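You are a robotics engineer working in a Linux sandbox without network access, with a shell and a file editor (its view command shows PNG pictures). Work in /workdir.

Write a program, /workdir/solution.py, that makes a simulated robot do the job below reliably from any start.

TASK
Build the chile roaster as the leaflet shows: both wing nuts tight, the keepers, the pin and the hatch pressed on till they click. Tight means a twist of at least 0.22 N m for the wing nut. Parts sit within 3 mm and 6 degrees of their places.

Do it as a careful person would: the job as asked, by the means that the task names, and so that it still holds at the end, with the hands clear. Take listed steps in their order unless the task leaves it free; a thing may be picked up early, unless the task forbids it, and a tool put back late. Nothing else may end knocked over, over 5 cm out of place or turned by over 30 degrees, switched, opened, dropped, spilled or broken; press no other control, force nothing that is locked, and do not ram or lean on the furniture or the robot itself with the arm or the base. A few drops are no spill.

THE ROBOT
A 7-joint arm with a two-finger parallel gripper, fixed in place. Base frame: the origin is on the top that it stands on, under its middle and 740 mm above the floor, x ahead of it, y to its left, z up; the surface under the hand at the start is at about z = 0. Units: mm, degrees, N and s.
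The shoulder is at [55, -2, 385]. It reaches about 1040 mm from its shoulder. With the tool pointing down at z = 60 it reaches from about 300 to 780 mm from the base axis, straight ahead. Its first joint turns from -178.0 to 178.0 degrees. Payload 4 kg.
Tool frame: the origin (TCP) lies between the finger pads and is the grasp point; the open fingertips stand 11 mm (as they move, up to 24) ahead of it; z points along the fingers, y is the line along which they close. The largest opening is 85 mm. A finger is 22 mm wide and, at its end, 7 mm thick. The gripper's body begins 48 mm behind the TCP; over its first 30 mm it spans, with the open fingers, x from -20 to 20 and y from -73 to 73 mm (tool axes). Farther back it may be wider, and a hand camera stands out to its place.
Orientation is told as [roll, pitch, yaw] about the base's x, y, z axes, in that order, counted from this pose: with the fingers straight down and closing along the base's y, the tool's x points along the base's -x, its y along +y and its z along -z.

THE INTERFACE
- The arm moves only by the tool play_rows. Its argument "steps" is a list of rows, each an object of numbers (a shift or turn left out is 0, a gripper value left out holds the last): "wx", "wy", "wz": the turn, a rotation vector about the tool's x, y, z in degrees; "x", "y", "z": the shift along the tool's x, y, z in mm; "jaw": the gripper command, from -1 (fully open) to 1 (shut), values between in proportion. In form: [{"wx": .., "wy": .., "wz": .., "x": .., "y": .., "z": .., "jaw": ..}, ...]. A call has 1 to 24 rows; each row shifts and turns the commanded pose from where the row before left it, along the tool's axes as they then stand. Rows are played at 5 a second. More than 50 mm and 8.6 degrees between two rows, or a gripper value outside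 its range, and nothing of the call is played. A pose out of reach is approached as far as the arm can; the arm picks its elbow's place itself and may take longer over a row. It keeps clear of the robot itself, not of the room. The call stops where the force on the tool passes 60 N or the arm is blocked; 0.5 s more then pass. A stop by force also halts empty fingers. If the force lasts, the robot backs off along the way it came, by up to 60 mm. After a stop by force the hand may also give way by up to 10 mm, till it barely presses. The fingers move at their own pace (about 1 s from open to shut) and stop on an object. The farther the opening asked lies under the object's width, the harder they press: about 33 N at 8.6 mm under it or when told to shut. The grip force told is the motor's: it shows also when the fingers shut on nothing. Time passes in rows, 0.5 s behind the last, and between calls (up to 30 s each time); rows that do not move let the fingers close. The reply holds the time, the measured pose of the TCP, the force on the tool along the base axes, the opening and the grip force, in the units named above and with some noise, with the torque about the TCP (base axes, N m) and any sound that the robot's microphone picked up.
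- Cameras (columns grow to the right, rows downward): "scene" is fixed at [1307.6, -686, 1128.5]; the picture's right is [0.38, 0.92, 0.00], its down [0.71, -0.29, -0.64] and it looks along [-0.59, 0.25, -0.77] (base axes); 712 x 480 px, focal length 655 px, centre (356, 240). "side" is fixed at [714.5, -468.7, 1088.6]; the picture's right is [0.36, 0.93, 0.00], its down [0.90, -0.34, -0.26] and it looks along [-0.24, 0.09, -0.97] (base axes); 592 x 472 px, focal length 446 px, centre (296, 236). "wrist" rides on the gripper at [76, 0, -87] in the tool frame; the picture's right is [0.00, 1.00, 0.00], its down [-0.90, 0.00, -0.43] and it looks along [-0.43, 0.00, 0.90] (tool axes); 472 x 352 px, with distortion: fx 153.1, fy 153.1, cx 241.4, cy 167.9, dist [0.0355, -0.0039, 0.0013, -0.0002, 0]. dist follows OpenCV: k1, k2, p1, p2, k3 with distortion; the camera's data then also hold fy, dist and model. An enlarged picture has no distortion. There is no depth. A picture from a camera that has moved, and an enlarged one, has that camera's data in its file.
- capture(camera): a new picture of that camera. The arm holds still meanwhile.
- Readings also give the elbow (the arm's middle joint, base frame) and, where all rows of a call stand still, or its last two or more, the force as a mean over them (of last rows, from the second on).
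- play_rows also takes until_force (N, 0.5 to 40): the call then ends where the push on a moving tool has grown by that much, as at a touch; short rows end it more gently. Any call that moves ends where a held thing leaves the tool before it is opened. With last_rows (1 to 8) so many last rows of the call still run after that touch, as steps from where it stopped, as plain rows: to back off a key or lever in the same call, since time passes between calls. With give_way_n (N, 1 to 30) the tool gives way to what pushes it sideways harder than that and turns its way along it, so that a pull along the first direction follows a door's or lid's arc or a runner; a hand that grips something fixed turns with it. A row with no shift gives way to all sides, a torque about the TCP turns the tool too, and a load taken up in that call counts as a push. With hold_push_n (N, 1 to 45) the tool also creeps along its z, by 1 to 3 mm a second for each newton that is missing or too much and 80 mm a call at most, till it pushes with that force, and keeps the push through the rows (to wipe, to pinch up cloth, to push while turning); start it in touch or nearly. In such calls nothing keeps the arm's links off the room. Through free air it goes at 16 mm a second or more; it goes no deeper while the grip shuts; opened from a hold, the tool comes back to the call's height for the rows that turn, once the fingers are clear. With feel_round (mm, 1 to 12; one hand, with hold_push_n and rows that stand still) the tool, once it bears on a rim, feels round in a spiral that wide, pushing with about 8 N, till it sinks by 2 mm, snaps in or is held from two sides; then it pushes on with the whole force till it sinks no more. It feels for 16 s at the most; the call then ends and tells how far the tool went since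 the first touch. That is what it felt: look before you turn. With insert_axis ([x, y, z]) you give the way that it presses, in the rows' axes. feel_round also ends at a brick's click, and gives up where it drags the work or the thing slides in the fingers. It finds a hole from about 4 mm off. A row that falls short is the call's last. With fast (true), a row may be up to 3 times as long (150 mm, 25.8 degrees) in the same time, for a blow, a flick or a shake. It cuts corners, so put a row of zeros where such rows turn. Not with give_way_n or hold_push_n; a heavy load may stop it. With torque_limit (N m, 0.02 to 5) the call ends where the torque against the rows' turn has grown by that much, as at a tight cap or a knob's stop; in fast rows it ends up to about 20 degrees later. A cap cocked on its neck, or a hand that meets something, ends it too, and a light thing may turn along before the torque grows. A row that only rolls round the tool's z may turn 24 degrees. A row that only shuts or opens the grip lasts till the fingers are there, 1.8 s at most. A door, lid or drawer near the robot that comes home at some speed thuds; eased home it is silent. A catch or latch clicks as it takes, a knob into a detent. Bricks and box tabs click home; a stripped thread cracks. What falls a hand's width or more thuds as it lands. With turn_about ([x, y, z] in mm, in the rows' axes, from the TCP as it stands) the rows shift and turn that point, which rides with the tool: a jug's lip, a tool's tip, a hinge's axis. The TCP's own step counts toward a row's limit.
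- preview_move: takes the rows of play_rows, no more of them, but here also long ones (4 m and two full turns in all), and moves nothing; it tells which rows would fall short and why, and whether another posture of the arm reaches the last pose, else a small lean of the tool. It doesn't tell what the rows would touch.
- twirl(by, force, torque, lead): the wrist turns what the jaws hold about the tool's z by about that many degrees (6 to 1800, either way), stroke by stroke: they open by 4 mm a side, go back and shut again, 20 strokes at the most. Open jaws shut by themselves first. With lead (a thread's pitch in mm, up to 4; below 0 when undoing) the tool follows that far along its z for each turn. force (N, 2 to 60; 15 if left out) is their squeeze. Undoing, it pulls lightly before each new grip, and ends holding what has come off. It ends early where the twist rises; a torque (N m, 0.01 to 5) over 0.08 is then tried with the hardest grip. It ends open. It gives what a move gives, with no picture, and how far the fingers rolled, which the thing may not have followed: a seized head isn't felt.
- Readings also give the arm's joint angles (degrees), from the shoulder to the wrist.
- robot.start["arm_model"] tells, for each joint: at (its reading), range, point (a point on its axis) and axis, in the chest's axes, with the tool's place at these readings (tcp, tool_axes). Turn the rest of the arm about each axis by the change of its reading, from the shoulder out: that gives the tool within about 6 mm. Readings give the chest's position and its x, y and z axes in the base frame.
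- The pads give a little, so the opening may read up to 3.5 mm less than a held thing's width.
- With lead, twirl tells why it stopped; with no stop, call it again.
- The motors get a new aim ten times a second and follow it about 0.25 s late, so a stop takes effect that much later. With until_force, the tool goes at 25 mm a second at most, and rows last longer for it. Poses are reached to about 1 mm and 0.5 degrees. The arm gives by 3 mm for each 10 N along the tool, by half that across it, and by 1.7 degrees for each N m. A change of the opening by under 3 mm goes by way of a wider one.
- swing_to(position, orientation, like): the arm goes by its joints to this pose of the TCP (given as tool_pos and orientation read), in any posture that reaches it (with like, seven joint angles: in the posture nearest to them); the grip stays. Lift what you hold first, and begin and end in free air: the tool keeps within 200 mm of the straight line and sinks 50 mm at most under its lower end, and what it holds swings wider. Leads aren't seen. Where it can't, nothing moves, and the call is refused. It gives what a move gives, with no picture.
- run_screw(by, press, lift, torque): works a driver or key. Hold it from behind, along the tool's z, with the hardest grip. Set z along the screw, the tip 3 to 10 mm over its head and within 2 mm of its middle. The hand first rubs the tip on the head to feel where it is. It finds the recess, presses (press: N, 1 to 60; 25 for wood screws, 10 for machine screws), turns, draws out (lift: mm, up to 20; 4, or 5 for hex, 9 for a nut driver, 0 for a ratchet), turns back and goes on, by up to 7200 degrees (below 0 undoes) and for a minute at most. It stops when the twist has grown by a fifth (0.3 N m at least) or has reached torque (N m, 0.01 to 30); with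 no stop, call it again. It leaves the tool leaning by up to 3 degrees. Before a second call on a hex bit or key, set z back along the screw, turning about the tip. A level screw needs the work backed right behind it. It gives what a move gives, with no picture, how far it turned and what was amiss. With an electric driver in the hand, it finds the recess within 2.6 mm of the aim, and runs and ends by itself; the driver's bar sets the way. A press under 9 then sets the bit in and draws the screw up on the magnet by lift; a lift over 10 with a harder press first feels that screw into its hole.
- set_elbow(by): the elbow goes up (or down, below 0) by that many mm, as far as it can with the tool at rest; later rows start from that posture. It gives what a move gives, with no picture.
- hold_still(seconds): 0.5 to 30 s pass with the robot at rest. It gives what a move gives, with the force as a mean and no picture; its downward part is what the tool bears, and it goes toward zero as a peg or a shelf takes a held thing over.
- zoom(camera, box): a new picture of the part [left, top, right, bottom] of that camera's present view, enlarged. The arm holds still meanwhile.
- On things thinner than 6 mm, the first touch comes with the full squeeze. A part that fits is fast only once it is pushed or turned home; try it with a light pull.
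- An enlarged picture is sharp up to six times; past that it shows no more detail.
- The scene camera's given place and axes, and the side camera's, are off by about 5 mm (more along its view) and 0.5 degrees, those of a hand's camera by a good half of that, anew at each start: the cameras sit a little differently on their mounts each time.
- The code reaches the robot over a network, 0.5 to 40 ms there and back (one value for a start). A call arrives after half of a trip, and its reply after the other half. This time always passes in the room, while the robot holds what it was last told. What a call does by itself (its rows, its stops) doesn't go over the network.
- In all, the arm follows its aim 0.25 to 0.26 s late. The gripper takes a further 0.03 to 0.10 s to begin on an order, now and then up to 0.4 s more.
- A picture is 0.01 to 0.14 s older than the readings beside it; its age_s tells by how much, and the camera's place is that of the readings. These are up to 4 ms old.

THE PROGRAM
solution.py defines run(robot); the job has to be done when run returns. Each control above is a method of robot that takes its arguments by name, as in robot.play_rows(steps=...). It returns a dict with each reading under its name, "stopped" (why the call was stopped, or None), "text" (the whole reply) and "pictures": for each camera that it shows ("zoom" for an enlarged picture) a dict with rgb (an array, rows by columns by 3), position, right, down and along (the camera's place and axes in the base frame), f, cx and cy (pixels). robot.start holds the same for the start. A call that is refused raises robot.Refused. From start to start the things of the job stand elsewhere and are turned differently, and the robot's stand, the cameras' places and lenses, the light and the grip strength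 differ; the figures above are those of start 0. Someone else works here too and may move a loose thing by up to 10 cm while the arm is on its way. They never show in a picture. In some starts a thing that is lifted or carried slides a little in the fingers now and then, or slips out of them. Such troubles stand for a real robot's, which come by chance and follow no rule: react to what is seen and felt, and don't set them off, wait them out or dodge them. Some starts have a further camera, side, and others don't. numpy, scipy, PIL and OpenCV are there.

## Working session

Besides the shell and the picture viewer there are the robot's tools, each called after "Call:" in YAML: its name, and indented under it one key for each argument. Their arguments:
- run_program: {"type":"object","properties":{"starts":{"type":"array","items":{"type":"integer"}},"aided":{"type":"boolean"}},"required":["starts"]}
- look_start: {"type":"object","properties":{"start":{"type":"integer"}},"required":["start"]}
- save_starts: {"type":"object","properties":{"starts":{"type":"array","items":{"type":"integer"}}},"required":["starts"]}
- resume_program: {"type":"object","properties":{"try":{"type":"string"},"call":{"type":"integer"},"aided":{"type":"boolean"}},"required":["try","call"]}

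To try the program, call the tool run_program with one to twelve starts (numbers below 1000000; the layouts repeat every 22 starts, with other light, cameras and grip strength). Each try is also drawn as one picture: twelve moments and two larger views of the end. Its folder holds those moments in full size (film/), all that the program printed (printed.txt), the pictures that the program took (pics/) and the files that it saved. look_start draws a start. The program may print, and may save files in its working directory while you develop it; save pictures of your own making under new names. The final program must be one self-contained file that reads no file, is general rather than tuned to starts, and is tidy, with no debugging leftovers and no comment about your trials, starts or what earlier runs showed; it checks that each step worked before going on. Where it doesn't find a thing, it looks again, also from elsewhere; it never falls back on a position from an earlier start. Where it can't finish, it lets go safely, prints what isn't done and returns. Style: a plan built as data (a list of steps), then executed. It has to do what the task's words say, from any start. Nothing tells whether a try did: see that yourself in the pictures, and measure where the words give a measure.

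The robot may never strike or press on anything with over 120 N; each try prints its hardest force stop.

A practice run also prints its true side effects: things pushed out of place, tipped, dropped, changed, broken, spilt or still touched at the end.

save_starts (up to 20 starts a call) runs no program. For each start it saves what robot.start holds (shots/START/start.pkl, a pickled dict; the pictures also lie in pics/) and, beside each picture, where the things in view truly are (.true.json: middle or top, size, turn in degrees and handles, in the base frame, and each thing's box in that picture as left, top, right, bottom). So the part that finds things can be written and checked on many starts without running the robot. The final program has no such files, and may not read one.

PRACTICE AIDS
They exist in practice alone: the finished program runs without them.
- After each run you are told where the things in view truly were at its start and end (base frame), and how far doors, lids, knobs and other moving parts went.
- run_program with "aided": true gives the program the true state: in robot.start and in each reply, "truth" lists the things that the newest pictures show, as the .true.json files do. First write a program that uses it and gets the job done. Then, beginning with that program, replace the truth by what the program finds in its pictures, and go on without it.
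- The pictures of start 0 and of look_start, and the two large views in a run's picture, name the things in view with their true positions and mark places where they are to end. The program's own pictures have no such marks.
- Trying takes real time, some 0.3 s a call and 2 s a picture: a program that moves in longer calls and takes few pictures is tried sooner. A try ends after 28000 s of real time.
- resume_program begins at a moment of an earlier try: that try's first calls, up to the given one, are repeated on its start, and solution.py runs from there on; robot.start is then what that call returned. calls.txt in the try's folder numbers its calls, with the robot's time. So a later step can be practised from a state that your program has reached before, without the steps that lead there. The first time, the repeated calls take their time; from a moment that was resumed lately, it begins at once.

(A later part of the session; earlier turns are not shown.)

```bash
cd /workdir; cat src/f_grips.py src/g_eyes.py
```

```text
# ----------------------------------------------------------------------------
# How parts rest and are gripped, and the search for grips that lead a part to its place.
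# ----------------------------------------------------------------------------

STAND_OFF = 70.0     # the hand comes in along its fingers from this far
REGRIP_COST = 12.0


def resting(kind, down):
    """The pose over the origin of a part that lies on the face of its hull nearest to this direction."""
    shape = SHAPES[kind]
    faces = ConvexHull(shape.corners).equations[:, :3]
    down = faces[np.argmax(faces @ unit(np.array(down, float)))] if np.count_nonzero(down) > 1 else down
    pose = turn(unit(cross(down, -Z) + 1e-6 * X), angle_between(down, -Z)) @ shift(-shape.middle)
    return shift(0, 0, -lowest([(shape, pose)])) @ pose


def make_rests():
    """For each part, the firm poses that it may be put down in, and others that it may be found in."""
    faces = {
        "upright": ([-Z, -X, (0, 0.97, 0.25), (0, -0.97, 0.25)], [(0.9, 0, 0.45)]),
        "nut": ([-Z], [(0.3, 0.95, 0.1), (-0.3, 0.95, 0.1), Y, Z]),
        "spreader": ([-Z, Z, Y], []),
        "drum": ([-Z, Z, *((0, s * 0.87, t * 0.5) for s in (-1, 1) for t in (-1, 1))], []),
        "keeper": ([-Z, Z, X], [Y]),
        "crank": ([(0.02, 1, -0.04), (0.02, -1, -0.04), (-0.98, 0, -0.2)], [-Z, -X]),
        "pin": ([X, Z], [-Z]),
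        "hatch": ([-Z], [(0, 0.8, 0.6), (0.4, 0, 0.9)]),
    }
    firm, other = ({kind: [resting(kind, down) for down in groups[i]] for kind, groups in faces.items()} for i in (0, 1))
    standing = ("base", "holder", "leaflet")
    return firm | {kind: [ORIGIN] for kind in standing}, other | {kind: [] for kind in standing}


FIRM_RESTS, OTHER_RESTS = make_rests()


@dataclass(eq=False)
class Grip:
    """pose: the tool in the part's frame. Only a grip that is exact serves to fit the part."""
    pose: np.ndarray
    width: float
    spare: float
    cost: float
    exact: bool


def grips(centre, across, toward, width, depths, leans=range(-165, 181, 15), sides=(0,), spare=(22, 10), cost=0.0, exact=True):
    """Grips that close along across, with the fingertips each of the depths past the centre."""
    for sign, lean, side, (i, depth), (j, extra) in itertools.product((1, -1), leans, sides, enumerate(depths), enumerate(spare)):
        pose = frame(sign * across, apply(turn(across, lean), toward), centre) @ shift(side, 0, depth - tip_reach(width))
        yield Grip(pose, width, min(extra, 85 - width), cost + 0.6 * i + 0.8 * j + abs(side) / 8, exact)


def round_grips(centre, axis, width, depths, **options):
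    """The grips across a round piece, from all sides."""
    first = cross(axis, Y)
    return [grip for angle in range(0, 180, 30) for grip in grips(centre, apply(turn(axis, angle), first), -axis, width, depths, **options)]


def make_grips():
    edgewise = (0, -7, 7)
    return {
        "upright": [*grips((-33, 0, 85), X, -Z, 5.8, (14,), spare=(30, 14)),
                    *grips((-33, 0, 100), Y, -Z, 33.8, (10, 1), cost=2, exact=False),
                    *grips((6, 0, 2.4), Z, -X, 4.8, (12,), range(-60, 61, 15), exact=False),
                    *(grip for s in (-1, 1) for grip in grips((-2, s * 30, 2.4), Z, -s * Y, 4.8, (10,), range(-90, 91, 15), exact=False))],
        "nut": [*grips((0, 0, 8), Y, -Z, 14, (5, 1, -3), range(-60, 61, 15)),
                *grips((0, 0, 16), X, -Z, 35.6, (10, 4), sides=edgewise, cost=0.5)],
        "spreader": [grip for x in (0, -16, 16) for grip in grips((x, 0, 9), Y, -Z, 53.8, (6, 2, -2), cost=abs(x) / 30)]
        + [grip for x in (-52, 52) for grip in grips((x, 0, 9), Y, -Z, 53.8, (6, 2, -2), range(-45, 46, 15), cost=1, exact=False)]
        + [grip for s in (-1, 1) for grip in grips((0, s * 16, 8), Z, -s * Y, 16, (6,), range(-60, 61, 15), exact=False)],
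        "drum": [grip for s in (-1, 1) for grip in grips((s * 58.7, 0, 45.7), X, -Z, 12.6, (26, 16), range(-20, 21, 10), spare=(20, 10))]
        + [grip for s in (-1, 1) for grip in round_grips((s * 78, 0, 0), X, 15.8, (9,), leans=(-90, 90), cost=3, exact=False)],
        "keeper": [*grips((0, 0, 10), Y, -Z, 43.8, (7, 3), sides=edgewise),
                   *grips((0, 0, 10), X, -Z, 15.2, (7, 3), sides=edgewise, cost=0.5),
                   *grips((0, 0, 8.5), Z, X, 17, (5,), exact=False)],
        "crank": [*round_grips((12, 0, 0), X, 22.2, (8, 4), leans=(-90, -75, -60, -45, 45, 60, 75, 90)),
                  *round_grips((38, 0, -50), X, 18.4, (7, 3, -0.5), leans=range(-105, 106, 15), cost=1),
                  *grips((7.5, 0, 0), X, -Z, 15, (8, 4), range(-105, 106, 15), cost=1, exact=False),
                  *round_grips((54, 0, -50), X, 18.4, (10, 5), leans=range(-60, 61, 15), cost=1.5)],
        "pin": [*round_grips((0, 0, 31), Z, 14, (7, 3.5), sides=edgewise), *round_grips((0, 0, 28.5), Z, 14, (5,), cost=1),
                *round_grips((0, 0, 28.5), Z, 14, (5,), leans=(-135, -120, 120, 135), sides=(-6.5, 6.5), exact=False)],
        "hatch": round_grips((0, 0, 22), Z, 20, (10, 6, 2), leans=range(-75, 76, 15))
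        + [*grips((0, 0, 7), Y, -Z, 47.4, (5,), sides=(0, -20, 20), cost=2, exact=False)],
    }


GRIPS = make_grips()


@functools.cache
def suits(kind, grip):
    """Whether the shut hand keeps off the rest of the part; the drum is hollow."""
    return kind == "drum" and grip.exact or gap(hand_at(grip.width + 1), grip.pose, SHAPES[kind], ORIGIN, 1) > -0.2


@dataclass(eq=False)
class Station:
    """A part's place in its host's frame, the direction that it comes in along, and how far it goes in.

    The part may be let go as much as slack short of its place.
    """
    host: Thing
    place: np.ndarray
    along: np.ndarray = field(default_factory=lambda: -Z)
    stroke: float = 25.0
    cost: float = 0.0
    slack: float = 0.0

    @property
    def pose(self):
        return self.host.pose @ self.place

    @property
    def way(self):
        return self.host.pose[:3, :3] @ self.along

    @property
    def release(self):
        return replace(self, place=shift(-self.slack * self.along) @ self.place)


def awkwardness(cell, thing, station, grip, least=1.4):
    """How tight or strained it is to hold the thing at the station with this grip; None if under least mm are left."""
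    tool = station.pose @ grip.pose
    shut, opened = hand_at(grip.width + 1), hand_at(grip.width + grip.spare)
    if lowest([(shut, tool), (opened, tool)]) < least:
        return None
    back, lifted = tool @ shift(0, 0, -STAND_OFF), shift(-station.way * (station.stroke + 15)) @ tool
    postures = [posture(pose) for pose in (tool, back, lifted)]
    if any(q is None or abs(q[6] - postures[0][6]) > 70 for q in postures):
        return None
    shapes = [(opened, tool + t * (back - tool)) for t in (0, 0.2, 0.4, 0.7, 1)]
    shapes += [(shut, tool + t * (lifted - tool)) for t in np.linspace(0, 1, int(station.stroke / 10) + 3)]
    room = cell.room(shapes, 10, [thing])
    if room < least or not all(cell.arm_is_free(q) for q in postures[:2]):
        return None
    q = postures[0]
    return (10 - room) ** 2 / 25 + max(0, abs(q[6]) - 135) / 25 + max(0, 28 - q[3]) / 20 + abs(q[2]) / 50


def can_grip(cell, thing, pose):
    """Whether an easy grip would take the thing at this pose."""
    station = Station(cell.one("stand"), pose, stroke=6)
    easy = [grip for grip in GRIPS[thing.kind] if grip.cost < 1.5 and grip.pose[:3, 2] @ pose[2, :3] < -0.7]
    return any(suits(thing.kind, grip) and awkwardness(cell, thing, station, grip) is not None for grip in easy)


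def find_route(cell, thing, start, stops, goals):
    """The easiest way from start to one of the goals: its cost, its first grip and the station that this leads to.

    The search runs over grips and stations in turn; what a link really costs is worked out when its turn comes.
    """
    family = GRIPS[thing.kind]
    fingers, own = np.array([grip.pose[:3, 2] for grip in family]), np.array([grip.cost for grip in family])
    order, queue, done = itertools.count(), [], set()

    @functools.cache
    def leaning(station):
        lean = np.degrees(np.arccos(np.clip(-fingers @ station.pose[2, :3], -1, 1)))
        return np.where(lean < (92 if station in goals else 66), (lean / 32) ** 2 + station.cost, np.inf)

    def links(node, cost):
        """The links that lead on from a station or a grip's number, the most promising first."""
        if isinstance(node, Station):
            costs = cost + leaning(node) + own
            for i in np.argsort(costs + to_goal):
                yield costs[i] + to_goal[i], costs[i], i, node, i
        else:
            for group, extra in ((goals * family[node].exact, 0), (stops, REGRIP_COST)):
                for station in sorted(group, key=lambda station: leaning(station)[node]):
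                    if leaning(station)[node] < np.inf:
                        yield (cost + extra + leaning(station)[node],) * 2 + (station, station.release, node)

    def offer(source, path):
        link = next(source, None)
        if link is not None and link[0] < 4 * REGRIP_COST:
            heapq.heappush(queue, (link[0], next(order), *link[1:], path, source))

    to_goal = np.min([leaning(goal) for goal in goals], 0) + [0 if grip.exact else np.inf for grip in family]
    to_goal = np.minimum(to_goal, REGRIP_COST)
    offer(links(start, 0.0), ())
    done.add(start)
    best = (np.inf,)
    for tries in itertools.count():
        if not queue or queue[0][0] > best[0] - tries / 120:
            break
        total, _, cost, node, station, i, path, source = heapq.heappop(queue)
        if source is not None:
            offer(source, path)
            extra = awkwardness(cell, thing, station, family[i]) if node not in done and suits(thing.kind, family[i]) else None
            if extra is not None and node in goals:
                best = min(best, (cost + extra, next(order), family[path[0]], (*path, node)[1]))
            elif extra is not None:
                heapq.heappush(queue, (total + extra, next(order), cost + extra, node, station, i, path, None))
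        elif node not in done:
            done.add(node)
            offer(links(node, cost), (*path, node))
    if best[0] == np.inf:
        raise Setback(f"no grip leads the {thing.kind} to its place")
    return best[0], *best[2:]


# ----------------------------------------------------------------------------
# Looking: enlarged pictures of things, and their poses from these.
# ----------------------------------------------------------------------------

IN_FINGERS = (4, 8, 3, 1.5, 0.6, 3)
DRUM_PLAY = (10, 0.1, 0.2, 1.0, 0.5, 0.2)
LOCALLY = (0.01, 0.01, 0.01, 1.5, 1.5, 1.5)     # how far a corrected fixed camera may be off in one enlarged picture
SEEN, WELL_SEEN, PLAIN = 0.5, 0.6, 0.85         # shares of a thing's edges that lie on edges in the pictures


def stitch(tiles, f):
    """One picture of focal length f from a square of overlapping enlarged ones, evened out in brightness."""
    low = np.array([[-np.array([t["cx"], t["cy"]]) * f / t["f"] for t in row] for row in tiles])
    high = low + [[np.array(t["rgb"].shape[1::-1]) * f / t["f"] for t in row] for row in tiles]
    corner = np.array([low[:, 0, 0].max(), low[0, :, 1].max()])
    width, height = (np.array([high[:, -1, 0].min(), high[-1, :, 1].min()]) - corner).astype(int)
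    canvas = np.zeros((height, width, 3), np.float16)
    for tile, start, end in zip(itertools.chain(*tiles), (low - corner).reshape(-1, 2), (high - corner).reshape(-1, 2)):
        (left, top), (right, bottom), ratio = np.maximum(start, 0).astype(int), end.astype(int), f / tile["f"]
        window = canvas[top:bottom, left:right]
        to = np.c_[ratio * np.eye(2), start - (left, top) + (ratio - 1) / 2]
        part = cv2.warpAffine(np.float32(tile["rgb"]) + 1, to, window.shape[1::-1], borderMode=cv2.BORDER_REPLICATE)
        shared = (window[..., 1] > 0) & (np.abs(part[..., 1] - 130) < 85)
        window[:] = part * (np.median(window[shared] / part[shared], 0) if shared.sum() > 50 else 1)
    canvas *= np.mean([tile["rgb"].mean() for tile in itertools.chain(*tiles)]) / canvas.mean(dtype=float)
    return {**tiles[0][0], "rgb": np.minimum(canvas, 255), "f": f, "cx": -corner[0], "cy": -corner[1]}


class Eyes:
    def __init__(self, cell):
        self.cell, self.arm = cell, cell.arm
        pictures = cell.robot.start["pictures"]
        self.fixed = [name for name in pictures if name != "wrist"]
        self.cameras = {name: Camera((0.6, 0.6, 0.6, 5, 5, 10), 0.35) for name in self.fixed}
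        self.cameras["wrist"] = Camera((0.3, 0.3, 0.3, 3, 3, 4))
        self.whole = {name: View(pictures[name], self.cameras[name]) for name in pictures}
        self.mount = inverse(self.arm.pose) @ self.whole["wrist"].given

    def prospect(self, name, tool=None):
        """The whole view that a camera would have, with what of the robot stands in it."""
        view, tool = self.whole[name], self.arm.pose if tool is None else tool
        view.blockers = [(hand_at(self.arm.width, name != "wrist"), tool)]
        if name == "wrist":
            view.given = tool @ self.mount
        else:
            view.blockers += self.arm.links()
        return view

    def enlarged(self, name, corner, size):
        area = np.r_[corner, corner + size].round().astype(int).tolist()
        return self.cell.robot.zoom(camera=name, box=area)["pictures"]["zoom"]

    def zoom(self, name, points, margin=8.0):
        """An enlarged picture that holds these points and a margin of so many mm."""
        whole = self.prospect(name)
        pixels, depth = whole.project(points)
        low, high = np.clip([pixels.min(0), pixels.max(0)], 0, whole.size)
        size = whole.size * np.clip(((high - low + 2 * margin * whole.f / np.median(depth)) / whole.size).max(), 1 / 6, 1)
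        corner = np.clip((low + high - size) / 2, 0, whole.size - size)
        camera = self.cameras[name] if name == "wrist" else replace(self.cameras[name], doubt=LOCALLY)
        return View(self.enlarged(name, corner, size), camera, whole.blockers)

    def panorama(self, name):
        """A fixed camera's whole view, or the hand's view over its fingers, enlarged tile by tile."""
        whole = self.prospect(name)
        across, down = ((0.165, 0.485), (0, 0.325)) if name == "wrist" else ((0, 0.325, 0.65),) * 2
        tiles = [[self.enlarged(name, whole.size * (u, v), 0.35 * whole.size) for u in across] for v in down]
        return View(stitch(tiles, whole.f / 0.35), self.cameras[name], whole.blockers)

    def share_seen(self, name, thing, tool=None):
        """How much of the thing's outline the camera has in plain sight."""
        view = self.prospect(name, tool)
        points = apply(thing.pose, thing.shape.cloud[::4])
        return np.mean(view.contains(view.project(points)[0]) & view.unblocked(points, self.cell.scenery(thing)))

    def close_ups(self, thing, margin, points=None):
        """Pictures of the thing, or of these points on it, from each fixed camera that sees it and last from the hand."""
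        names = [name for name in self.fixed if self.share_seen(name, thing) > 0.25]
        return [self.zoom(name, thing.corners if points is None else points, margin) for name in [*names, "wrist"]]

    def go_and_see(self, thing, distance, floor=40, spins=range(-150, 151, 30)):
        """Goes to the handiest pose over this floor from which the hand's camera sees the thing; returns whether it did."""
        cell, options = self.cell, []
        aside = cross(unit((thing.middle - SHOULDER) * (1, 1, 0)), Z)
        for tilt, spin in itertools.product((0, 20, 40, 55, -20), spins):
            tool = turn(aside, tilt) @ frame(aside, -Z) @ turn(Z, spin)
            tool = placed(tool, thing.middle - apply(tool, apply(self.mount, (0, -0.2 * distance, distance))))
            q = posture(tool)
            if q is not None:
                steep = angle_between(apply(tool, self.mount[:3, 3]) - thing.middle, Z)
                options.append((np.abs(q - self.arm.joints).max() / 60 + (steep / 25) ** 2, tool))
        for _, tool in sorted(options, key=lambda option: option[0]):
            shapes, margin = cell.moving(tool), 25 if floor < 100 else 50
            if lowest(shapes) > floor and cell.room(shapes, margin) >= margin and cell.can_reach(tool):
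                if self.share_seen("wrist", thing, tool) > 0.5:
                    cell.travel(tool)
                    return True
        return False

    def come_to_see(self, thing):
        """Moves the hand, by a little if that will do, to where its camera sees the thing from near."""
        cell, here = self.cell, self.arm.pose
        over = thing.corners[:, 2].max() - lowest(cell.moving(here))
        options = []
        for x, y, z in itertools.product((0, -35, 35, -70), (0, -30, 30), (14, 45)):
            move = (over + z) * Z + (here[:3, :2] @ (x, y)) * (1, 1, 0)
            if norm(here[:2, 3] + move[:2] - thing.middle[:2]) < 110:
                options.append((norm(move) / 400 - self.share_seen("wrist", thing, shift(move) @ here), shift(move) @ here))
        for cost, tool in sorted(options, key=lambda option: option[0]):
            if cost < -0.45 and cell.can_reach(tool) and cell.room(cell.moving(tool), 4) >= 4 and cell.line_is_free(here, tool):
                return self.arm.move(tool, rest=2)
        if not any(self.go_and_see(thing, distance) for distance in (180, 230, 300)):
            raise Setback(f"there is no place from which to see the {thing.kind}")

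    def refit(self, thing, views, doubt, guesses=None, reach=6.0, **options):
        """The best fit from the thing's pose or from these poses, of which the first is the likeliest."""
        bodies = []
        for guess in guesses or [thing.pose]:
            bodies.append(Body(thing.shape, guess, doubt, **options))
            fit(bodies[-1:], views, self.cell.scenery(thing), reach=reach)
            if bodies[-1].support > PLAIN:
                break
        trace(thing.kind, sorted(bodies, key=lambda body: -body.support - 0.06 * (body is bodies[0]))[:1], views, [thing.pose], len(bodies))
        return max(bodies, key=lambda body: body.support + 0.06 * (body is bodies[0]))

    def refit_build(self, views, *but):
        """Finds the base again by all that is fast on it; returns whether it was seen."""
        cell, base = self.cell, self.cell.one("base")
        fast = [thing for thing in cell.things if thing.host and thing.kind in ("upright", "spreader", "keeper") and thing not in but]
        body = Body(base.shape, base.pose, (0.01, 0.01, 0.6, 3, 3, 0.01), riders=[(t.shape, inverse(base.pose) @ t.pose) for t in fast])
        fit([body], views, cell.scenery(base, *fast), [view.camera for view in views if view.camera.doubt is LOCALLY], 6)
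        trace("build", [body], views, [base.pose])
        if body.support > 0.45:
            cell.move(base, body.pose)
        return body.support > 0.45

    def confirm(self, thing):
        """Finds a loose thing again from where the hand is, or gives it up as lost."""
        if thing.lies_flat:
            body = self.refit(thing, [self.zoom("wrist", thing.corners, 12)], ON_TABLE, reach=8)
        if not thing.lies_flat or body.support < PLAIN:
            body = self.refit(thing, self.close_ups(thing, 12), (4, 4, 6, 4, 4, 1), reach=8)
        thing.pose = body.pose
        if body.support < WELL_SEEN:
            self.cell.things.remove(thing)
            raise Setback(f"the {thing.kind} isn't where it was")

    def examine(self, drum):
        """Finds how the drum lies in its forks."""
        self.come_to_see(drum)
        views = self.close_ups(drum, 15)
        self.refit_build(views)
        body = self.refit(drum, views, DRUM_PLAY, axes=drum.pose[:3, :3])
        if body.support < 0.4:
            raise Setback("the drum isn't seen in its forks")
        self.cell.move(drum, body.pose)

    def inspect(self, thing, station):
        """Finds a part that was let go at or over its station, or gives it up as lost."""
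        thing.pose = station.pose
        self.come_to_see(thing)
        views = self.close_ups(thing, 25)
        self.refit_build(views)
        guesses = [shift(-share * station.stroke * station.way) @ station.pose @ turn(station.along, angle)
                   for angle in (0, 25, -25, 55, -55, 90) for share in (0, 0.4, 0.8)]
        body = self.refit(thing, views, (4, 4, 6, 1.5, 1.5, 2), guesses)
        thing.pose = body.pose
        if body.support < WELL_SEEN:
            self.cell.things.remove(thing)
            raise Setback(f"the {thing.kind} isn't seen at its place")

    def sight(self):
        """Finds the thing in the fingers, and what it goes on, in the same pictures."""
        cell, thing, tool = self.cell, self.cell.held, self.arm.pose
        views = self.close_ups(thing, 25)
        if not self.refit_build(views):
            raise Setback("the base isn't where it was")
        pads = (0, 0, tip_reach(self.arm.width) - 7)
        guesses = [shift(0, 0, -slide) @ tool @ turn_about(pads, Y, swing) @ cell.in_hand
                   for swing in (0, -15, 15, -35, 35, -60, 60) for slide in (0, 7)]
        body = self.refit(thing, views, IN_FINGERS, guesses, axes=tool[:3, :3], pivot=apply(inverse(cell.in_hand), pads))
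        if body.support < WELL_SEEN:
            raise Setback(f"the {thing.kind} isn't seen in the fingers")
        thing.pose, cell.in_hand = body.pose, inverse(tool) @ body.pose
```

```bash
cd /workdir; cat src/h_skills.py
```

```text
# ----------------------------------------------------------------------------
# Fetching a part and fitting it, and setting things right after a setback.
# ----------------------------------------------------------------------------

GIVE = 0.7           # the arm gives by up to so many mm for each N
HOME = 3.5           # a part that stops this near to its place is taken to be in


class Fitter:
    """parts holds what is fitted so far, by name. The part in hand comes from source and is bound for goal."""

    def __init__(self, robot):
        self.cell = Cell(robot)
        self.arm, self.eyes = self.cell.arm, Eyes(self.cell)
        self.survey, self.parts = Survey(self.eyes), {}
        self.grip = self.source = self.goal = None
        self.heard = 0

    def carry_on(self):
        """Notes where the held thing is now, and checks that it is still held."""
        thing = self.cell.held
        thing.pose = self.arm.pose @ self.cell.in_hand
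        if self.arm.is_empty or "left the tool" in (self.arm.stopped or ""):
            raise Setback(f"the {thing.kind} slipped out")

    def present_grip(self):
        return replace(self.grip, pose=inverse(self.cell.in_hand))

    def take_hold(self, thing):
        cell, arm, grip = self.cell, self.arm, self.grip
        arm.open(grip.width + grip.spare)
        cell.travel(thing.pose @ grip.pose @ shift(0, 0, -STAND_OFF))
        if not thing.host:
            self.eyes.confirm(thing)
        tool = thing.pose @ grip.pose
        arm.move(tool @ shift(0, 0, 10 - STAND_OFF))
        arm.line(tool, 5, rest=1, until_force=6)
        if apart(arm.pose, tool)[0] < 4:
            arm.shut()
        note("gripped", arm.width, grip.width, (inverse(tool) @ arm.pose)[:3, 3], arm.force)
        if abs(arm.width - grip.width) > 3.5:
            self.open_and_leave()
            if not thing.host:
                cell.things.remove(thing)
            raise Setback(f"the fingers missed the {thing.kind}")
        cell.in_hand = shift((inverse(arm.pose) @ tool)[:3, 3] * (1, 0, 1)) @ inverse(grip.pose)

    def open_and_leave(self):
        self.arm.open(self.grip.width + self.grip.spare)
        self.cell.held = None
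        self.arm.move(self.arm.pose @ shift(0, 0, -STAND_OFF), 15, rest=2)

    def pick(self, thing):
        """Grips the thing and lifts it off its station, but not into anything that stands over it."""
        cell, arm = self.cell, self.arm
        self.take_hold(thing)
        cell.held = thing
        path = [shift(-self.source.way * up) @ arm.aim for up in np.arange(1.5, self.source.stroke + 16, 2)]
        rooms = [cell.room(cell.moving(tool), 4) for tool in path] + [-np.inf]
        top = next(i for i, room in enumerate(rooms) if room > 0 and rooms[i + 1] < min(room - 0.2, 3) or i == len(path) - 1)
        arm.move(path[top], 10, rest=2)

    def stops(self, thing, rests=FIRM_RESTS):
        """Stations on the table where the thing may be put down to be gripped anew. A lying pin is lower than a slanted fingertip."""
        cell, stations = self.cell, []
        for (cost, spot), rest, yaw in itertools.product(cell.free_spots(thing), rests[thing.kind], range(0, 360, 45)):
            spins, slack = (range(0, 360, 30), 8.5) if thing.kind == "pin" and abs(rest[2, 2]) < 0.5 else ([0], 0)
            place = shift(*spot, 0) @ turn(Z, yaw) @ rest
            stations += [Station(cell.one("stand"), place @ turn(Z, spin), stroke=10, cost=cost, slack=slack) for spin in spins]
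        return [station for station in stations if cell.room([(thing.shape, station.pose)], 8, [thing]) >= 8]

    def shoves(self, thing):
        """Ways to draw a thing over the table with the shut fingertips: the tool at the start and the move, the best first."""
        cell, hand, options = self.cell, hand_at(0), []
        aside = cross(unit((thing.middle - SHOULDER) * (1, 1, 0)), Z)
        for move in prism([point for radius in (30, 75, 130) for point in circle(radius, n=18)], 2, [0]):
            cost = cell.spot_costs(thing, (thing.middle + move)[None, :2], -30)[0]
            if cost < np.inf and not can_grip(cell, thing, shift(move - 10 * unit(move)) @ thing.pose):
                cost += 5
            for lean, slant, spin in itertools.product(range(0, 70, 10), (0, -15, 15, -30, 30), (0, 90, -90)) if cost < np.inf else ():
                tool = turn(Z, slant) @ turn(aside, lean) @ frame(aside, -Z) @ turn(Z, spin)
                options.append((cost + (lean / 40) ** 2 + abs(slant) / 60 + abs(spin) / 200, move, tool))
        for _, move, tool in sorted(options, key=lambda option: option[0]):
            tool = placed(tool, thing.middle - apply(tool, (0, 0, tip_reach(0))))
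            tool = shift(0, 0, 3 - lowest([(hand, tool)])) @ tool
            while posture(tool) is not None and gap(hand, tool, thing.shape, thing.pose, 7) < 7:
                tool = shift(-3 * unit(move)) @ tool
            path = [shift(share * move + up * Z) for share in (0, 0.4, 0.7, 1) for up in (0, 30)]
            if all(cell.can_reach(step @ tool) and cell.room([(hand, step @ tool)], 4, [thing]) >= 4 for step in path):
                if cell.room([(thing.shape, step @ thing.pose) for step in path[2:]], 3, [thing]) >= 3:
                    yield tool, move

    def shove(self, things):
        """Shifts one of these things, which no grip can take as they lie, to a better place."""
        cell, arm = self.cell, self.arm
        for thing, tool, move in ((thing, *shove) for thing in things for shove in self.shoves(thing)):
            arm.shut()
            cell.travel(shift(0, 0, 30) @ tool)
            if arm.line(tool, 5, until_force=4):
                arm.line(shift(move) @ tool, 5, until_force=6)
            note("shove", move, arm.pose[:3, 3] - tool[:3, 3], angle_between(tool[:3, 2], -Z), arm.force, arm.stopped)
            arm.move(shift(30 * Z - 4 * unit(move)) @ arm.pose, 10)
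            return cell.things.remove(thing)

    def route(self, thing, goals):
        """The cost of taking this thing to a goal, the station it starts from, the first grip and where that leads."""
        source = Station(self.cell.one("stand"), thing.pose, stroke=6)
        if apart(thing.pose, goals[0].pose)[0] < goals[0].stroke:
            source = replace(goals[0], place=inverse(goals[0].host.pose) @ thing.pose)
        cost, grip, station = find_route(self.cell, thing, source, self.stops(thing), goals)
        return cost, source, grip, station

    def fetch(self, kind, goals):
        """Takes the handiest loose part of this kind, with a grip that suits one of the goals."""
        loose = [thing for thing in self.cell.every(kind) if not thing.host]
        if not loose:
            raise Setback(f"no {kind} is found")
        loose = [thing for thing in loose if apart(thing.pose, goals[0].pose)[0] < 60] or loose
        for _ in range(4):
            routes = []
            for thing in loose:
                with contextlib.suppress(Setback):
                    routes.append((*self.route(thing, goals), thing))
            if not routes:
                break
            cost, self.source, self.grip, self.goal, thing = min(routes, key=lambda route: route[0])
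            note("route", kind, cost, "lean", angle_between((thing.pose @ self.grip.pose)[:3, 2], -Z), angle_between((self.goal.pose @ self.grip.pose)[:3, 2], -Z), self.grip.width, self.grip.spare, self.goal in goals)
            self.pick(thing)
            if self.goal in goals:
                return thing
            self.put_down(self.goal)
            loose = [thing]
        self.shove(loose)
        raise Setback(f"no grip leads the {kind} to its place")

    def tool_for(self, station, short):
        return shift(-station.way * short) @ station.pose @ inverse(self.cell.in_hand)

    def offset(self, station):
        """How far the held thing is short of the station, and beside the way there."""
        self.carry_on()
        miss = self.cell.held.pose[:3, 3] - station.pose[:3, 3]
        return -miss @ station.way, miss - station.way * (miss @ station.way)

    def hover(self, station):
        """A pose of the tool short of the station, raised as far as need be for its camera to see what it holds."""
        cell, options = self.cell, []
        for up in (0, 25, 50):
            tool = shift(0, 0, up) @ self.tool_for(station, station.stroke + 14)
            cell.held.pose = tool @ cell.in_hand
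            if not up or cell.can_reach(tool):
                options.append((self.eyes.share_seen("wrist", cell.held, tool) - up / 300, up, tool))
        note("hover", [option[0] for option in options])
        return max(options)[2]

    def centre_on(self, station, onward, aside=0 * X):
        """Moves the held thing onward, and most of the way to the station's axis or to a line this far aside of it."""
        self.arm.move(shift(station.way * onward + 0.7 * (aside - self.offset(station)[1])) @ self.arm.aim, 5, rest=1)

    def bring(self, station):
        """Takes the held thing to just short of where it goes in, by what the cameras see of both."""
        cell = self.cell
        cell.travel(self.hover(station))
        self.carry_on()
        self.eyes.sight()
        if awkwardness(cell, cell.held, station, self.present_grip(), -2) is None:
            raise Setback(f"the {cell.held.kind} has slid too far in the fingers")
        self.arm.move(self.tool_for(station, station.stroke + 7), 8, rest=1)
        for _ in range(2):
            self.centre_on(station, 2)
        note("over", self.offset(station))

    def push(self, station, force, past, stride=2.5, **options):
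        """Moves the held thing in until it meets this force or is this far past its place; returns how far short it is."""
        arm = self.arm
        arm.line(shift(station.way * (self.offset(station)[0] + past)) @ arm.aim, stride, until_force=force, **options)
        note("pushed", force, self.offset(station), arm.force, arm.width, arm.stopped and arm.stopped[18:50])
        return self.offset(station)[0]

    def let_go(self, lead):
        """Opens the fingers with the tool's aim this far ahead of the tool, and draws back."""
        self.arm.move(placed(self.arm.aim, self.arm.pose[:3, 3] + lead), rest=1)
        self.carry_on()
        self.open_and_leave()

    def put_down(self, station):
        """Lowers the held thing until it bears, or the fingertips all but touch the table."""
        thing = self.cell.held
        self.cell.travel(self.tool_for(station, station.stroke + 20))
        self.push(station, 2.5, min(8, lowest([(hand_at(self.arm.width), self.tool_for(station, 0))]) - 0.5))
        self.let_go(0 * Z)
        thing.pose = placed(station.pose, (*thing.pose[:2, 3], station.pose[2, 3]))
        self.eyes.confirm(thing)

    def has_clicked(self):
        """Whether the part that is being put in was last heard to click."""
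        return self.arm.sounds[self.heard:][-1:] in (["snap"], ["click"])

    def press_home(self, station, click):
        """Presses the held part in, feeling for its place if need be; returns whether it is in."""
        arm = self.arm
        short = self.push(station, 4, 5)
        if short > HOME and not self.has_clicked():
            arm.press(station.way, 9, feel_round=3)
            short = self.offset(station)[0]
            note("felt", self.offset(station), arm.force, arm.stopped, arm.sounds)
        for force in (10, 16, 26):
            if click and not self.has_clicked() and -HOME - 1.5 < short < HOME + 3:
                short = self.push(station, force, min(short, 0) + 2 + force * GIVE)
        return self.has_clicked() if click else abs(short) < HOME

    def relieve(self, station, unloaded):
        """Yields to what pushes the held part across its way."""
        arm = self.arm
        for _ in range(4):
            arm.follow([arm.aim], rest=2)
            load = arm.force - unloaded
            load -= station.way * (load @ station.way)
            note("  load", load @ station.pose[:3, :3], self.offset(station)[1] @ station.pose[:3, :3])
            if norm(load) < 1.2:
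                return
            arm.move(shift(0.25 * load) @ arm.aim)

    def slide_home(self, station):
        """Slides the held part, which meets no stop, to its place; where it catches, it is tried a little to each side."""
        arm, short = self.arm, self.offset(station)[0]
        asides = list(prism(circle(1.4, n=7)[[0, 3, 6, 2, 5, 1, 4]], 0, [0]) @ station.pose[:3, :3].T)
        arm.follow([arm.aim], rest=3)
        unloaded, start = arm.force, arm.pose
        for _ in range(16):
            if abs(short) < 0.8 or not asides:
                break
            before, short = short, self.push(station, 3.5, 0, 1.5, give_way_n=1.5) if VARIANT[0] else self.push(station, 2.5, 0, 1.5)
            note("  turned", rotvec(inverse(station.pose) @ arm.pose @ inverse(start) @ station.pose))
            self.relieve(station, unloaded)
            if before - short < 0.7 and short > station.stroke - 6:
                aside = asides.pop()
                self.centre_on(station, -1.5, aside)
                self.centre_on(station, -0.5, aside)
        note("slid", self.offset(station))
        return abs(self.offset(station)[0]) < 2

    def draw_back(self, station):
        self.arm.move(shift(-station.way * (station.stroke + 14 - self.offset(station)[0])) @ self.arm.aim, 5)

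    def insert(self, station, step):
        for _ in range(3):
            self.bring(station)
            self.heard = len(self.arm.sounds)
            if self.slide_home(station) if step.slides else self.press_home(station, step.click):
                return
            self.draw_back(station)
        raise Setback(f"the {step.kind} doesn't go in")

    def mount(self, step):
        host = self.parts[step.host]
        if host.kind == "drum":
            self.eyes.examine(host)
        thing = self.fetch(step.kind, [Station(host, step.place @ turn(Z, angle), step.along, step.stroke) for angle in step.twins])
        station = self.goal
        self.insert(station, step)
        self.let_go(station.way * 1.8 * step.click)
        self.eyes.inspect(thing, station)
        off = norm(apply(thing.pose, [0 * X, thing.shape.middle]) - apply(station.pose, [0 * X, thing.shape.middle])).min()
        tilt = angle_between(thing.pose[:3, 2], station.pose[:3, 2])
        note("sits", off, tilt, self.arm.sounds[self.heard:])
        if off > HOME or tilt > 7 + 4 * step.slides or step.click and not self.has_clicked():
            raise Setback(f"the {step.kind} doesn't sit right")
        thing.pose, thing.host, self.parts[step.name] = station.pose, host, thing

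    def level(self, drum, hatch):
        """Turns the drum by the hatch's knob until the hatch is uppermost."""
        for _ in range(3):
            self.eyes.examine(drum)
            lean = np.degrees(np.arcsin(drum.pose[2, 1]))
            note("lean", lean)
            if abs(lean) < 3:
                return
            self.take_hold(hatch)
            self.arm.move(drum.pose @ turn(X, -lean) @ inverse(drum.pose) @ self.arm.aim, 1.5, rest=2)
            self.open_and_leave()
            self.cell.move(drum, drum.pose @ turn(X, -lean))

    def press_again(self, thing):
        """Presses on the top of a fitted part with the shut fingertips."""
        cell, arm = self.cell, self.arm
        station = Station(thing, ORIGIN, stroke=0)
        tips = [shift(0, 0, thing.shape.high[2]) @ turn(Z, spin) @ turn(Y, lean) @ DOWN @ shift(0, 0, -tip_reach(0))
                for lean in (0, 10, -10) for spin in range(0, 360, 45)]
        tip = next((tip for tip in tips if awkwardness(cell, thing, station, Grip(tip, 0, 0, 0, False), 3) is not None), None)
        if tip is None:
            raise Setback(f"there is no room to press the {thing.kind}")
        arm.shut()
        cell.travel(shift(0, 0, 12) @ thing.pose @ tip)
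        arm.line(shift(0, 0, -9) @ thing.pose @ tip, 1.5, until_force=8)
        note("pressed", thing.kind, (arm.pose @ inverse(tip) @ inverse(thing.pose))[:3, 3], arm.force, arm.sounds)
        arm.move(shift(0, 0, 25) @ arm.pose, 10)

    def set_aside(self):
        """Puts the held thing down: in a firm rest if its grip allows that, else where it was, else in any rest."""
        cell, thing, grip = self.cell, self.cell.held, self.present_grip()

        def leaning(station):
            return angle_between((station.pose @ grip.pose)[:3, 2], -Z)

        was = [self.source] if self.source.host.kind == "stand" else []
        for stations in (self.stops(thing), was, self.stops(thing, OTHER_RESTS)):
            for station in sorted(stations, key=lambda station: station.cost + (leaning(station) / 32) ** 2):
                if leaning(station) < 70 and awkwardness(cell, thing, station.release, grip, 0.3) is not None:
                    return self.put_down(station)
        hanging = self.arm.pose @ cell.in_hand
        low = lowest([(thing.shape, hanging)])
        self.put_down(Station(cell.one("stand"), placed(hanging, (*cell.free_spots(thing)[0][1], hanging[2, 3] - low))))

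    def rise(self):
        """Takes the hand straight up, as far as it can, clear of all that stands on the table."""
        arm = self.arm
        for rise in np.arange(ALL_CLEAR + 70 - lowest(self.cell.moving(arm.pose)), 5, -25):
            if self.cell.can_reach(shift(0, 0, rise) @ arm.pose):
                return arm.line(shift(0, 0, rise) @ arm.pose, 5, until_force=15)

    def empty_hand(self):
        """Puts down what the hand holds, or notes where it has dropped, and takes the hand clear."""
        cell, arm, thing, goal = self.cell, self.arm, self.cell.held, self.goal
        if thing:
            arm.shut()
            beyond = apart(arm.pose @ cell.in_hand, goal.pose)[0] - goal.stroke
            caught = abs(arm.width - self.grip.width) > 3.5 and cell.room([(hand_at(arm.width), arm.pose)], 2) < 2
            if caught:
                self.open_and_leave()
            if caught or arm.is_empty:
                cell.held = None
                if beyond < 30 and goal.host.kind != "stand":
                    with contextlib.suppress(Setback):
                        self.eyes.inspect(thing, goal)
                else:
                    cell.things.remove(thing)
            else:
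                if beyond < 5:
                    self.draw_back(goal)
                self.set_aside()
        self.rise()

    def recover(self):
        place = self.arm.pose[:3, 3]
        if self.grip:
            self.grip.cost += 1
        self.empty_hand()
        self.survey.recheck(place)
```

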